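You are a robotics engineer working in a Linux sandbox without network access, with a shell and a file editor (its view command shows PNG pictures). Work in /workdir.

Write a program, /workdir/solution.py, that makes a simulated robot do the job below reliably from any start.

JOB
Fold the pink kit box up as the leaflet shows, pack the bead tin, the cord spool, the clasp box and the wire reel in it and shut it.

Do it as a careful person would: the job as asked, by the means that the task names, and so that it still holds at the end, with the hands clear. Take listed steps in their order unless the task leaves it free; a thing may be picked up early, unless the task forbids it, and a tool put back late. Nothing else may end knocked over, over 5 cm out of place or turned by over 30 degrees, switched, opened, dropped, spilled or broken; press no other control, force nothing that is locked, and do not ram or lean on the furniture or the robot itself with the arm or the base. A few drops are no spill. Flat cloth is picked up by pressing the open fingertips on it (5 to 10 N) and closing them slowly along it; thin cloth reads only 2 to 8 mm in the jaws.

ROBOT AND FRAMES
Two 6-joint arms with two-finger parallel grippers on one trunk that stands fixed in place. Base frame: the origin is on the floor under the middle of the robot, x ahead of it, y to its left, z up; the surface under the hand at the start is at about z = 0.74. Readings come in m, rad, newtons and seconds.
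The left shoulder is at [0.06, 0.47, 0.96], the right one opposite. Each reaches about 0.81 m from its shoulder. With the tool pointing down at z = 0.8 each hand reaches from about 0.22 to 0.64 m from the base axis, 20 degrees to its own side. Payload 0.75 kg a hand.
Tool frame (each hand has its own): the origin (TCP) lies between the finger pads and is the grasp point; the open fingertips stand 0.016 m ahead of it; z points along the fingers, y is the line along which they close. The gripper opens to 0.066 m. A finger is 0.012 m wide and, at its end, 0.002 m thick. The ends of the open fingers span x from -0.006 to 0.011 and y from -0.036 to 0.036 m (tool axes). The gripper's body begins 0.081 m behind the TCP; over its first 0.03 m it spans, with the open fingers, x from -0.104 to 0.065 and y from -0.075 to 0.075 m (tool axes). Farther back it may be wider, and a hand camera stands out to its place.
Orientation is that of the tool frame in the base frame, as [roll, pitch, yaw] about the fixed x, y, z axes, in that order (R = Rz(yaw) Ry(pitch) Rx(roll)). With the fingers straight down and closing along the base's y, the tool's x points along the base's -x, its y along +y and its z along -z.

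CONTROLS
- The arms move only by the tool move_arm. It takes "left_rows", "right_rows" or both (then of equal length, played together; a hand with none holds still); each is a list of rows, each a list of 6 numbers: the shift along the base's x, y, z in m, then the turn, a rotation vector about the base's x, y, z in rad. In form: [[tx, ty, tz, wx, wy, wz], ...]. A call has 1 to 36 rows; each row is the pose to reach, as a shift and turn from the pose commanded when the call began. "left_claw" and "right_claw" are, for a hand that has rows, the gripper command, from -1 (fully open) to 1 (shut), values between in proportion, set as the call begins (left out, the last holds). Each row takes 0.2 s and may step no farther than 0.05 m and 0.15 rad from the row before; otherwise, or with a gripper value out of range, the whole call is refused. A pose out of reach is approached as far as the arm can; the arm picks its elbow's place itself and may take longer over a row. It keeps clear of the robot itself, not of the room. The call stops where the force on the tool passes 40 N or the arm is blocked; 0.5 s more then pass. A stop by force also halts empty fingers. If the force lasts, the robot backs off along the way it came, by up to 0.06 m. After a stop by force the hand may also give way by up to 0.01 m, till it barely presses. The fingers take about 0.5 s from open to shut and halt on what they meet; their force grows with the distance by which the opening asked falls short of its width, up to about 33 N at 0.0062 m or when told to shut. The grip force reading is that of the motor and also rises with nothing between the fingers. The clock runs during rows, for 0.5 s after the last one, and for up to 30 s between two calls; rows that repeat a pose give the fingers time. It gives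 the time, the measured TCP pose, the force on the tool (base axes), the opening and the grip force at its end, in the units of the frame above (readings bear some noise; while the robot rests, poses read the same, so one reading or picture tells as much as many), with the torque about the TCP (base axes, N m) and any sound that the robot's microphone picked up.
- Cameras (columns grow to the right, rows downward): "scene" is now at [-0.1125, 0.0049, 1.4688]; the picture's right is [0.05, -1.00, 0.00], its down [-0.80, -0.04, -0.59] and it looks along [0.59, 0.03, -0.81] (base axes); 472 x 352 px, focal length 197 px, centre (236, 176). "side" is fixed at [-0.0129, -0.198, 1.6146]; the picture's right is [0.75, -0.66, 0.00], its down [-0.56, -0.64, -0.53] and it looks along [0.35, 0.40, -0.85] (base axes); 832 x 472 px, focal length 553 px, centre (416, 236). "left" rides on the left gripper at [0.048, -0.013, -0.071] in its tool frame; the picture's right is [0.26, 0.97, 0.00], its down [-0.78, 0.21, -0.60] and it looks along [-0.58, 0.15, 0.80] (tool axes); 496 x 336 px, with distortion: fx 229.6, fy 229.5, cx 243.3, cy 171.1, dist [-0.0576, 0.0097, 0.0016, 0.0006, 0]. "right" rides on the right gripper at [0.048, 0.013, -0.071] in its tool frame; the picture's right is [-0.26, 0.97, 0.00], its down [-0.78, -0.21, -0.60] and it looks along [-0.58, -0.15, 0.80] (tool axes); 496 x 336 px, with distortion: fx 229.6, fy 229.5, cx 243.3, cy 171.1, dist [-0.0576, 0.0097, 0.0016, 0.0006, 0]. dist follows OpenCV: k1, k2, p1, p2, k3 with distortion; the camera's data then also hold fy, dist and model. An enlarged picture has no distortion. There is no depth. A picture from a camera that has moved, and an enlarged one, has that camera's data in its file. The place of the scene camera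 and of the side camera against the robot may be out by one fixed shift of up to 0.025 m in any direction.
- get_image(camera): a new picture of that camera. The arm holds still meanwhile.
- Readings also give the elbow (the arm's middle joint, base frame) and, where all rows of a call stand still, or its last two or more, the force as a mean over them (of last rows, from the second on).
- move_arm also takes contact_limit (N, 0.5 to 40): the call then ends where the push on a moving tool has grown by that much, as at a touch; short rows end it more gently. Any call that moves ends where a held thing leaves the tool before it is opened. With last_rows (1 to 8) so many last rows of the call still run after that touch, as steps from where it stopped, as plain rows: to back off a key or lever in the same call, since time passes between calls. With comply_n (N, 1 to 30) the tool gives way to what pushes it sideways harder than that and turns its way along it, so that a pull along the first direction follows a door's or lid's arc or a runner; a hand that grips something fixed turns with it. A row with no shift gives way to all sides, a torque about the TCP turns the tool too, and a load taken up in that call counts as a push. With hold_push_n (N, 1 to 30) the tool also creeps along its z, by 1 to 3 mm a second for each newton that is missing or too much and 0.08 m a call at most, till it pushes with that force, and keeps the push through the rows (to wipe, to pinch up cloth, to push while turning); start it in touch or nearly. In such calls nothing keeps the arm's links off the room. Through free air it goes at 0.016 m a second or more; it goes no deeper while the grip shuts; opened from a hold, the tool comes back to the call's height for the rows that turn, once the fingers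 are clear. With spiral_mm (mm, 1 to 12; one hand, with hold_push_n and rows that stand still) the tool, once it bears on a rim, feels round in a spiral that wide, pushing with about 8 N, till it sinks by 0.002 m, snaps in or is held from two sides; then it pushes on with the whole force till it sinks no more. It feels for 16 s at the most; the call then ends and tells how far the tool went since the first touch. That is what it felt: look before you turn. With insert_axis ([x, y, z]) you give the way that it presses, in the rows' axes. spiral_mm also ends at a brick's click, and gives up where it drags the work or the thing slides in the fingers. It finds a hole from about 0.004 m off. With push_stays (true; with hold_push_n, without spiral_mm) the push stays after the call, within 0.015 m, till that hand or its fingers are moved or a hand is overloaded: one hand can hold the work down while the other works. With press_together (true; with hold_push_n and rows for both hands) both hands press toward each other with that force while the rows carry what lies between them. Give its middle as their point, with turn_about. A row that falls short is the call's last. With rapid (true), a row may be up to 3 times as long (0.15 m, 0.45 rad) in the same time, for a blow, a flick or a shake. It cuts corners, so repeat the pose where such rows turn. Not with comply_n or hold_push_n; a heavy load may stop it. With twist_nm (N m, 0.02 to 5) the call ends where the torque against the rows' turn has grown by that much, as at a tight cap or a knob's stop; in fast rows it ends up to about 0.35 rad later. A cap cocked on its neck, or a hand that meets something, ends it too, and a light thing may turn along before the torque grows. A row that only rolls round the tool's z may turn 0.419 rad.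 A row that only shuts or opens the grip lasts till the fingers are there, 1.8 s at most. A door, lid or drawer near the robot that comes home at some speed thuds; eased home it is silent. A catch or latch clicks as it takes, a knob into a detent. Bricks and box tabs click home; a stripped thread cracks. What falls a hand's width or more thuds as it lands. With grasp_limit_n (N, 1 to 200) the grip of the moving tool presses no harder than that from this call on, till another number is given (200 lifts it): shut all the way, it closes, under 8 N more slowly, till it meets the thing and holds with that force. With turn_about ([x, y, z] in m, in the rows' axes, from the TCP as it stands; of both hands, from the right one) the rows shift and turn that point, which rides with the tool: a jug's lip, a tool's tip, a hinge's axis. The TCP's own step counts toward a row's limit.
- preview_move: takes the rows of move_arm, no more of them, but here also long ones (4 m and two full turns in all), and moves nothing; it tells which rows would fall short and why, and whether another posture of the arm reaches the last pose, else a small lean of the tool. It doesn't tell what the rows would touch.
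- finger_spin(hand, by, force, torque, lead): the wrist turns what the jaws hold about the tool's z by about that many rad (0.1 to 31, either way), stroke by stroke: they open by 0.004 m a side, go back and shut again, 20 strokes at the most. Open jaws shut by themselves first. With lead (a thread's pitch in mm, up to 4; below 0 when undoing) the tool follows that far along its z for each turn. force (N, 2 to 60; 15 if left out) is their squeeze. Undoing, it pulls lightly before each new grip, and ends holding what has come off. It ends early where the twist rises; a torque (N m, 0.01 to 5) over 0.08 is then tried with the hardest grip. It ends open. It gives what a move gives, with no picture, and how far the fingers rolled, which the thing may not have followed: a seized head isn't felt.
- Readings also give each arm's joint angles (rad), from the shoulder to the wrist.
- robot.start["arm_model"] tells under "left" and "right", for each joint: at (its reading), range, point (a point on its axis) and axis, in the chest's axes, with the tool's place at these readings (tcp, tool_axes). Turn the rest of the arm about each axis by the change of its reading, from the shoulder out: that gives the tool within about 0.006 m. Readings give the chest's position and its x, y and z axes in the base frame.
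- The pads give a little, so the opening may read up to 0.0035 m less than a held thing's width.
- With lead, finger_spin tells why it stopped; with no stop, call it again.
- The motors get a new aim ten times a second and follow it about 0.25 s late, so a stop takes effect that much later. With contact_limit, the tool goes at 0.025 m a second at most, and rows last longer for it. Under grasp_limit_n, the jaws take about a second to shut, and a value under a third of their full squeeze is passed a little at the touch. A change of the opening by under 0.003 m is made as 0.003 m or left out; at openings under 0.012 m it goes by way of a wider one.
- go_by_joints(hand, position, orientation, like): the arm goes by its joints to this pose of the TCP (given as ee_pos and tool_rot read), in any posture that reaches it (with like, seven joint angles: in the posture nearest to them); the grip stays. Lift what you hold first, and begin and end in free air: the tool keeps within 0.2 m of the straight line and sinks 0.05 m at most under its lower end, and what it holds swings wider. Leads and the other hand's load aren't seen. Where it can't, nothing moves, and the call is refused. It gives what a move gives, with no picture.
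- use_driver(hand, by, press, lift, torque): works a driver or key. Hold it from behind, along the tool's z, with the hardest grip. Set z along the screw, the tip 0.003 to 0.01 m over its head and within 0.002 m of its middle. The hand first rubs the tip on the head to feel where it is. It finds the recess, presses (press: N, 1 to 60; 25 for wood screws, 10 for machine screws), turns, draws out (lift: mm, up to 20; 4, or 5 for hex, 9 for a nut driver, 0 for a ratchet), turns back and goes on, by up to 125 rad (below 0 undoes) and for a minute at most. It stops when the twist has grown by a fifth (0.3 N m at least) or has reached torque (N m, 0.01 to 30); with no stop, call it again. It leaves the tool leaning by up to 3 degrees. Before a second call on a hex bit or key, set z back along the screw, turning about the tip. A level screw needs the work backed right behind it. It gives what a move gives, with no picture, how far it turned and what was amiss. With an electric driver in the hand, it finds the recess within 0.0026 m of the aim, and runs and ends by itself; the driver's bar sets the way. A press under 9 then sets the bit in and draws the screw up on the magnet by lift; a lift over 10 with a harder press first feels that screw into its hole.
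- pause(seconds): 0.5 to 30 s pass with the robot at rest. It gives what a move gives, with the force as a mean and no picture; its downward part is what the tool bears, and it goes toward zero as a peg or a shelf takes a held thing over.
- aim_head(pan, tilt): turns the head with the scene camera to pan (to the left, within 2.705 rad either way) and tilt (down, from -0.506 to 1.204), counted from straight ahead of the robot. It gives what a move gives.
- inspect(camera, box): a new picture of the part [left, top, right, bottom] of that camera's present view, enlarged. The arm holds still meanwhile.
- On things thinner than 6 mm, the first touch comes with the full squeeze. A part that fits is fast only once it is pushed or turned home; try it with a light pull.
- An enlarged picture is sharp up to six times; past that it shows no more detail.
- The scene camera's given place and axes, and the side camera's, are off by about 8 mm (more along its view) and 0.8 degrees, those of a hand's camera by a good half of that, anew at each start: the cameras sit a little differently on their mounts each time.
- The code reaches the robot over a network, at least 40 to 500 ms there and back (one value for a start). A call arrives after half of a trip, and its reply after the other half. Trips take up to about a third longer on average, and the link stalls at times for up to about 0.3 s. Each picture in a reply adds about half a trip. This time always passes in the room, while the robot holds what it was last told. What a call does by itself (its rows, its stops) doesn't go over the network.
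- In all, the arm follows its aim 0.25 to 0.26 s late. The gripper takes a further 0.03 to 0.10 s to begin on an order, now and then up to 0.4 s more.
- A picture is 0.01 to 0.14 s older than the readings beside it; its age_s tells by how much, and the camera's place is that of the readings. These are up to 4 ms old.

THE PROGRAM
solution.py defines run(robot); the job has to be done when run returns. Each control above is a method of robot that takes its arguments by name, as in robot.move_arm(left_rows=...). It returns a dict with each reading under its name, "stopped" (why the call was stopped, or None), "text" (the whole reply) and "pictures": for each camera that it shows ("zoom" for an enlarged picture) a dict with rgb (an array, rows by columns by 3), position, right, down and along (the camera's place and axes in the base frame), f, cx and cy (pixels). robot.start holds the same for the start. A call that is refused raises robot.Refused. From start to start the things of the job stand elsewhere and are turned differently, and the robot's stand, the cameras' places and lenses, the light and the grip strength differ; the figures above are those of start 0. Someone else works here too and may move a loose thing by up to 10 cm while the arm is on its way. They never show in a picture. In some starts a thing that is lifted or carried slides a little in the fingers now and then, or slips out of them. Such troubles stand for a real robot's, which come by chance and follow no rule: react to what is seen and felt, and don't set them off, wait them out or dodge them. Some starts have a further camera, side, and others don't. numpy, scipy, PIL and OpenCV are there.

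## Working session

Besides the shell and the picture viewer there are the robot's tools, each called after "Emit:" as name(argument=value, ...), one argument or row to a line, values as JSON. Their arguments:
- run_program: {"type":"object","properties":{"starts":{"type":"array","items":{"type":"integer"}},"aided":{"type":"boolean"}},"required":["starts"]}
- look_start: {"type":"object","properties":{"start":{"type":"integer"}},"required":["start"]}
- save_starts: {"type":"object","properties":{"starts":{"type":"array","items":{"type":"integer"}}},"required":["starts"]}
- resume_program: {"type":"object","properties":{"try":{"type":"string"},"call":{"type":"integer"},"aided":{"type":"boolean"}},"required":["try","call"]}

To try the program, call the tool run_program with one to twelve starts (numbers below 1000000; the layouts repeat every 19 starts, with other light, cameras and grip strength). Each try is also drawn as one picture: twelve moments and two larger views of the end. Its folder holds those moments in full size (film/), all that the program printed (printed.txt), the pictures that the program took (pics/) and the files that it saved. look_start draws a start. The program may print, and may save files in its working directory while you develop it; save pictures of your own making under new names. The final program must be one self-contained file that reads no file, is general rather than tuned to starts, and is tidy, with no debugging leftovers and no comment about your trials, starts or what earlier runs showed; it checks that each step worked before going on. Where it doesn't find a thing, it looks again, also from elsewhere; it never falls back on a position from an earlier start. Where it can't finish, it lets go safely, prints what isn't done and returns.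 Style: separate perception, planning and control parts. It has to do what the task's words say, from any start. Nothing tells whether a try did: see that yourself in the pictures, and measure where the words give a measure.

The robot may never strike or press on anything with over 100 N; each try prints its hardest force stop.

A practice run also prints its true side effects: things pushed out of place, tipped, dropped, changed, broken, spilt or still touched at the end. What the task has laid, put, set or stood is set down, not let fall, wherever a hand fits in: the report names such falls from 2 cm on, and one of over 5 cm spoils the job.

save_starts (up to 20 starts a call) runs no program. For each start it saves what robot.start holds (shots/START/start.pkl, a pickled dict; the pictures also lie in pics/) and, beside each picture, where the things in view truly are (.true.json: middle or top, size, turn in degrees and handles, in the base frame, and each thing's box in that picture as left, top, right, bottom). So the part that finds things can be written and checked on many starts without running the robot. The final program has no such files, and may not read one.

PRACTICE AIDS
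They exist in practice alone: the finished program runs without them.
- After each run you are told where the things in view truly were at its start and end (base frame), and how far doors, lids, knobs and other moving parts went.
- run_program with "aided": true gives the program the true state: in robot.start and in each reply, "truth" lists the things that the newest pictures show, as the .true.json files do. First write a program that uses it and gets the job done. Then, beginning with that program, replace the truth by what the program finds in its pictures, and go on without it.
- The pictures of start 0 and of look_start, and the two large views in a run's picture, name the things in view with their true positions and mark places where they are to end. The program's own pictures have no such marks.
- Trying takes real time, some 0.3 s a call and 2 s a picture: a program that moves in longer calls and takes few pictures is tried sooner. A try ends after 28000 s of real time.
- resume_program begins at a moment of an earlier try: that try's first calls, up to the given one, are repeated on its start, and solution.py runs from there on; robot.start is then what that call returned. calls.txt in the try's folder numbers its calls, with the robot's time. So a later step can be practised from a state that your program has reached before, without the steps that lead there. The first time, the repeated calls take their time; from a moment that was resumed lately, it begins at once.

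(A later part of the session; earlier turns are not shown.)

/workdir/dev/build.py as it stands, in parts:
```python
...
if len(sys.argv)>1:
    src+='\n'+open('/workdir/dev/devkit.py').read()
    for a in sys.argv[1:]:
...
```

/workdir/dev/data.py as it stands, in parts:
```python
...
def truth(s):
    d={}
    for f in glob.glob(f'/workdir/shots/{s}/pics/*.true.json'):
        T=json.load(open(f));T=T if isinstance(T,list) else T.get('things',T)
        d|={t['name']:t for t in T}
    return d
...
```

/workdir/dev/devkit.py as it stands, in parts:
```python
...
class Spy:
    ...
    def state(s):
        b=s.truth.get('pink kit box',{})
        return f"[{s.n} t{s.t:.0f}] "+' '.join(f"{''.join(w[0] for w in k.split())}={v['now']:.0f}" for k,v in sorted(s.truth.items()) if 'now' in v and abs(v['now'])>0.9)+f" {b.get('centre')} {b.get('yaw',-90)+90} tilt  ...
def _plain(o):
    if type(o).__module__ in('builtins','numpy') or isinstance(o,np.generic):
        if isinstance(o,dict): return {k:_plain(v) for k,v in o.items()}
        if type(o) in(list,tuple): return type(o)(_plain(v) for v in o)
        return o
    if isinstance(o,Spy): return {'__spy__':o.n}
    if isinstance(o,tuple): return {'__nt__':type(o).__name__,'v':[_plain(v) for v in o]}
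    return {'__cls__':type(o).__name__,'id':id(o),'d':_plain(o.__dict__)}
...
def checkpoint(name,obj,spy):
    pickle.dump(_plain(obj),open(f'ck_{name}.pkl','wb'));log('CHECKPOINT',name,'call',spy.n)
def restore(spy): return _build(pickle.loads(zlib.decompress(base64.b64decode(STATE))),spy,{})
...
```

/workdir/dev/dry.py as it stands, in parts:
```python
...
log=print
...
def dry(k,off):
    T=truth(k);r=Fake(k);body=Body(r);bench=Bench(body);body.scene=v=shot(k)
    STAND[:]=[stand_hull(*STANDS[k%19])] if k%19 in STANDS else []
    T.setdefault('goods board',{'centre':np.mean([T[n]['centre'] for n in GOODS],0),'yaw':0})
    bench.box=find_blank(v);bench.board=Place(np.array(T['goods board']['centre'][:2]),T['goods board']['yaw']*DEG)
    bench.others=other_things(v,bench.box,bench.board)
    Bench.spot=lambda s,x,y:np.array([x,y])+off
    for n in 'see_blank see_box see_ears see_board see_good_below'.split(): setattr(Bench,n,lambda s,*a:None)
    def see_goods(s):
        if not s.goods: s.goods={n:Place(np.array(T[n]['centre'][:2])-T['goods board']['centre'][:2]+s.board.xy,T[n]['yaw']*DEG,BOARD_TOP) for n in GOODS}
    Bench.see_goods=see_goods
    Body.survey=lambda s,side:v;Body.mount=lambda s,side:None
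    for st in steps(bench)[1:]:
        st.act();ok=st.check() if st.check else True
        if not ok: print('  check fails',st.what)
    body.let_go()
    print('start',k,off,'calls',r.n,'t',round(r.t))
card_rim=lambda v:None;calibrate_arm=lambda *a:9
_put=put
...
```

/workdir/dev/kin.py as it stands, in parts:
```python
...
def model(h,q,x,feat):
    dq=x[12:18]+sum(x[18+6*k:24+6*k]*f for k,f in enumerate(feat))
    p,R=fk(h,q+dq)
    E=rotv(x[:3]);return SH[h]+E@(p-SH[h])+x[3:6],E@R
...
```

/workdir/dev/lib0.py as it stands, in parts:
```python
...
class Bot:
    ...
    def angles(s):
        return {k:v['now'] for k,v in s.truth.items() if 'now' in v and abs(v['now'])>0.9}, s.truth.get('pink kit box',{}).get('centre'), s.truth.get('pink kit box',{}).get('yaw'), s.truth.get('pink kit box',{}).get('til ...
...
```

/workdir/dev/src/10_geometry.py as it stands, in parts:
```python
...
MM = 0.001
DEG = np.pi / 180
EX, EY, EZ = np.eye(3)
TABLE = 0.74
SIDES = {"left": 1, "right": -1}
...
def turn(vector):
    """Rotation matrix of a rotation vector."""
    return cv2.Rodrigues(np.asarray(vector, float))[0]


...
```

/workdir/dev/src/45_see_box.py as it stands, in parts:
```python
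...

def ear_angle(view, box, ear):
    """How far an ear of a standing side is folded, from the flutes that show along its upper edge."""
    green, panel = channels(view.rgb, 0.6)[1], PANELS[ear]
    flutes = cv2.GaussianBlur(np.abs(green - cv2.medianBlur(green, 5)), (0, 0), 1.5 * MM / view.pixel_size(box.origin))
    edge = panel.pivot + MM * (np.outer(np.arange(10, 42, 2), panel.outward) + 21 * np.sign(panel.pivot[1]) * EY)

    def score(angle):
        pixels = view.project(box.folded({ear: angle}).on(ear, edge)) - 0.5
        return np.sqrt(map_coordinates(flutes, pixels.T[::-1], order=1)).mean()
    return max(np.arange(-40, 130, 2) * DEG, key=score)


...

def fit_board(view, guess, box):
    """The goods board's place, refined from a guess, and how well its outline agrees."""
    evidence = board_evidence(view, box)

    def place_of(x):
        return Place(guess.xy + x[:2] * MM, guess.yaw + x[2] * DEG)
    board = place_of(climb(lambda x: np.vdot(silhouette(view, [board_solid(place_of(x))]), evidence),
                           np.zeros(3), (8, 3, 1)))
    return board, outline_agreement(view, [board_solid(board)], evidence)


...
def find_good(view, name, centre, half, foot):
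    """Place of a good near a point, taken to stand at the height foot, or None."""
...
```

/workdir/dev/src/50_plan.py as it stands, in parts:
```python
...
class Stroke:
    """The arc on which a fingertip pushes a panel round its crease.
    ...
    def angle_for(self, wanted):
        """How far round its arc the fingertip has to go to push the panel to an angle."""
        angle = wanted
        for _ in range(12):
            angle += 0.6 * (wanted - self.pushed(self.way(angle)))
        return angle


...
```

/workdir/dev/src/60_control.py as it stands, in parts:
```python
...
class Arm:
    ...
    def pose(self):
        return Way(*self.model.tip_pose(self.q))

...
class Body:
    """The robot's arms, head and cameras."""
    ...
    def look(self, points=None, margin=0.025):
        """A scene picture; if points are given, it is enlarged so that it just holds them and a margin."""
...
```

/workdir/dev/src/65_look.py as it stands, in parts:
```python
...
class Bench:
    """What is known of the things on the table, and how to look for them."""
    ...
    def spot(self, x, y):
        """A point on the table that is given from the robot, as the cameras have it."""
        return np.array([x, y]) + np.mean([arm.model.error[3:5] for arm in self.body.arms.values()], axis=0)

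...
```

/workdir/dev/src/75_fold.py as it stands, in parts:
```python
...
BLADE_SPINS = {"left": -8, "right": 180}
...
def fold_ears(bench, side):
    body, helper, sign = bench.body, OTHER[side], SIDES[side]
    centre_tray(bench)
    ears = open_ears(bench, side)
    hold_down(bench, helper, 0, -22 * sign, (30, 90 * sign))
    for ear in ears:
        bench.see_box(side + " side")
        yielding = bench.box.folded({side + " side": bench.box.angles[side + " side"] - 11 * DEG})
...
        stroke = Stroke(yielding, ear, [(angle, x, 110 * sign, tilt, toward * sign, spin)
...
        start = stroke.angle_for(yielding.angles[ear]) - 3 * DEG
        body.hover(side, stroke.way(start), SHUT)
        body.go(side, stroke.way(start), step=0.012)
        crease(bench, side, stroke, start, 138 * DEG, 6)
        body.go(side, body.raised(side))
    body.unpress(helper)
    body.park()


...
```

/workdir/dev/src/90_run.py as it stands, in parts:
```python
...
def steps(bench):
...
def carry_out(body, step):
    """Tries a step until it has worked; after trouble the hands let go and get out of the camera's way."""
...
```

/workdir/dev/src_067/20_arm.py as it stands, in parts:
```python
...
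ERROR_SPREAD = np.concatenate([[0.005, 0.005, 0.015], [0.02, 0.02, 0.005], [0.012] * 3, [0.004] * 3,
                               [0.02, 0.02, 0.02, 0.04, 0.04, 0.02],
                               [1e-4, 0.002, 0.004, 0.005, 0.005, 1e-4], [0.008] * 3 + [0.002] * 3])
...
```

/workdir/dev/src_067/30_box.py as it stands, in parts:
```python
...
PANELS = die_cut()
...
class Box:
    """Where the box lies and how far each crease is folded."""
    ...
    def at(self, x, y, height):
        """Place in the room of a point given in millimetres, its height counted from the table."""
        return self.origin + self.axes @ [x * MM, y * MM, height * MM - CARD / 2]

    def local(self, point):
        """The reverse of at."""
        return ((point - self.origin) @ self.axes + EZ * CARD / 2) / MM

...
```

```bash
cd /workdir; python3 - <<'EOF'
s=open('dev/src/75_fold.py').read()
a=s.index('        keys = ([(0, 111');b=s.index('        start = stroke.angle_for(yielding')
s=s[:a]+'''        x, spin, last = (111, BLADE_SPINS[side], (120, 20, -125)) if "back" in ear else (-111, 180, (75, 23, -25))
        stroke = Stroke(yielding, ear, [(angle, x, 110 * sign, tilt, toward * sign, spin)
                                        for angle, tilt, toward in ((20, 14, -70), last)])
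'''+s[b:]
open('dev/src/75_fold.py','w').write(s)
EOF
python3 dev/dry.py 18,8,8 2>&1 | grep "fold_ears" | cut -c1-110
cat > dev/x0.py <<'EOF'
def true_pose(T):
    K=[k for k in T if k in PANELS and PANELS[k].parent=='floor']
    if len(K)<2: return None
    A,B=np.array([PANELS[k].pivot[:2] for k in K]),np.array([T[k]['pivot'][:2] for k in K])
    a,b=A-A.mean(0),B-B.mean(0);yaw=np.arctan2((a[:,0]*b[:,1]-a[:,1]*b[:,0]).sum(),(a*b).sum())
    return Box(*(B.mean(0)-turn(EZ*yaw)[:2,:2]@A.mean(0)),yaw)
def mine(bench,p):
    t,m=bench.gauge;return m.at(*t.local(np.array(p,float)))
def _wrap(owner,name,after,failed=None):
    f=getattr(owner,name) if isinstance(owner,type) else globals()[name]
    def g(*a,**k):
        r=f(*a,**k)
        try: after(r,*a)
        except Exception as e: log('   (log error)',name,repr(e))
        return r
    setattr(owner,name,g) if isinstance(owner,type) else globals().__setitem__(name,g)
B=[]
def short(k): return ''.join(w[0] for w in k.split())
def _blank(r,self):
    R=self.body.robot
    if R.truth:
        self.body.look();t=true_pose(R.truth)
        if t: self.gauge=(t,self.box);DECK[0]=self.box.x-t.x
    log('blank',round(self.box.x/MM,1),round(self.box.y/MM,1),round(self.box.yaw/DEG,1),R.state(),'spot',self.spot(0,0)/MM)
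_wrap(Bench,'see_blank',_blank)
def _fit(r,view,guess,creases):
    R=B[0].body.robot;b=r[0];t=true_pose(R.truth);e=''
    if t and hasattr(B[0],'gauge'): g,m=B[0].gauge;e=f"err {(b.origin-mine(B[0],t.origin))[:2]/MM} {(b.yaw-t.yaw+g.yaw-m.yaw)/DEG:.1f}"
    log(f"box {b.x/MM:.0f} {b.y/MM:.0f} {b.yaw/DEG:.1f} agree {r[1]:.2f}",*[f"{short(n)}:{b.angles[n]/DEG:.0f}" for n in creases],e,R.state())
    pickle.dump(dict(n=R.n,axes=view.axes,position=view.position,guess=_plain(Box(guess.x,guess.y,guess.yaw,guess.angles)),creases=creases,truth=R.truth),open(f'fit_{R.n:03d}.pkl','wb'))
_wrap(None,'fit_box',_fit)
_wrap(None,'ear_angle',lambda r,v,b,ear:log('ear',short(ear),round(r/DEG)))
_wrap(None,'calibrate_arm',lambda n,model,mount,shots:log('cal',model.side,n,len(shots),model.error/ERROR_SPREAD))
def _board(r,*a):
    t=B[0].body.robot.truth.get('goods board',{})
    log('board',r[0].xy/MM,round(r[0].yaw/DEG),f'agree {r[1]:.2f}',t.get('centre'),t.get('yaw'),f'[{B[0].body.robot.n}]')
_wrap(None,'fit_board',_board)
_wrap(Bench,'see_goods',lambda r,s:log('goods',*[(s.box.local(np.append(g.xy,g.foot)).round(),round(g.yaw/DEG)) for n,g in sorted(s.goods.items())],f'[{s.body.robot.n}]'))
_wrap(Bench,'see_good_below',lambda r,s,n:log('below',n,s.box.local(np.append(s.goods[n].xy,0)).round()[:2],round(float(find_good.score),2)))
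_wrap(Body,'grip',lambda r,s,side,gap,*a:gap or log('grip',side,round(r/MM,1),f'[{s.robot.n}]'))
_wrap(Body,'press',lambda r,s,ways,f:log('press',*[f"{h} z{(s.arms[h].pose.tip[2]-TABLE)/MM:.1f}" for h in ways]))
_print=print
def print(*a): _print(*a);log('PRINT',*a,f'[{B[0].body.robot.n}]')
def save(name,bench):
    keep=bench.shots,bench.random,bench.body.scene.rgb
    bench.shots={k:[] for k in SIDES};bench.random=None;bench.body.scene.rgb=np.zeros(keep[2].shape,np.uint8);bench.body.heard=''
    checkpoint(name,bench,bench.body.robot);bench.shots,bench.random,bench.body.scene.rgb=keep
def work(robot,first=0,last=99):
    if first: bench=restore(robot);bench.random=np.random.default_rng(1)
    else: bench=Bench(Body(robot))
    B.append(bench)
    for k,step in list(enumerate(steps(bench)))[first:last]:
        if k>=7: save(k,bench)
        log('=====',k,step.what,f'[{robot.n} t{robot.t:.0f}]')
        if not carry_out(bench.body,step): print('NOT DONE',step.what);return
    print('DONE')
EOF
echo 'def main(robot): work(robot)' > dev/x.py
python3 - <<'EOF'
s=open('/workdir/dev/devkit.py').read()
s=s.replace("""        b=s.truth.get('pink kit box',{})\n""","""        b=s.truth.get('pink kit box',{})\n        if not b: return f"[{s.n} t{s.t:.0f}]"\n""").replace("""+f" {b.get('centre')} {b.get('yaw',-90)+90} tilt {b.get('tilt')}\"""","""+f" tilt {b.get('tilt')}\"""")
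open('/workdir/dev/devkit.py','w').write(s)
EOF
python3 dev/build.py dev/clear.py dev/x0.py dev/x.py; ls runs/067_start11/pics | head -40 | tr '\n' ' '
```

```text
   !! clearance -3 left rail stand-20 call 102 crease<fold_ears<dry
000_left.json 000_left.png 000_right.json 000_right.png 000_scene.json 000_scene.png 000_side.json 000_side.png 005_scene.json 005_scene.png 006_zoom.json 006_zoom.png 007_zoom.json 007_zoom.png 008_scene.json 008_scene.png 010_left.json 010_left.png 013_left.json 013_left.png 015_left.json 015_left.png 018_left.json 018_left.png 021_left.json 021_left.png 024_scene.json 024_scene.png 025_zoom.json 025_zoom.png 026_zoom.json 026_zoom.png 029_right.json 029_right.png 031_right.json 031_right.png 034_right.json 034_right.png 037_right.json 037_right.png 
```

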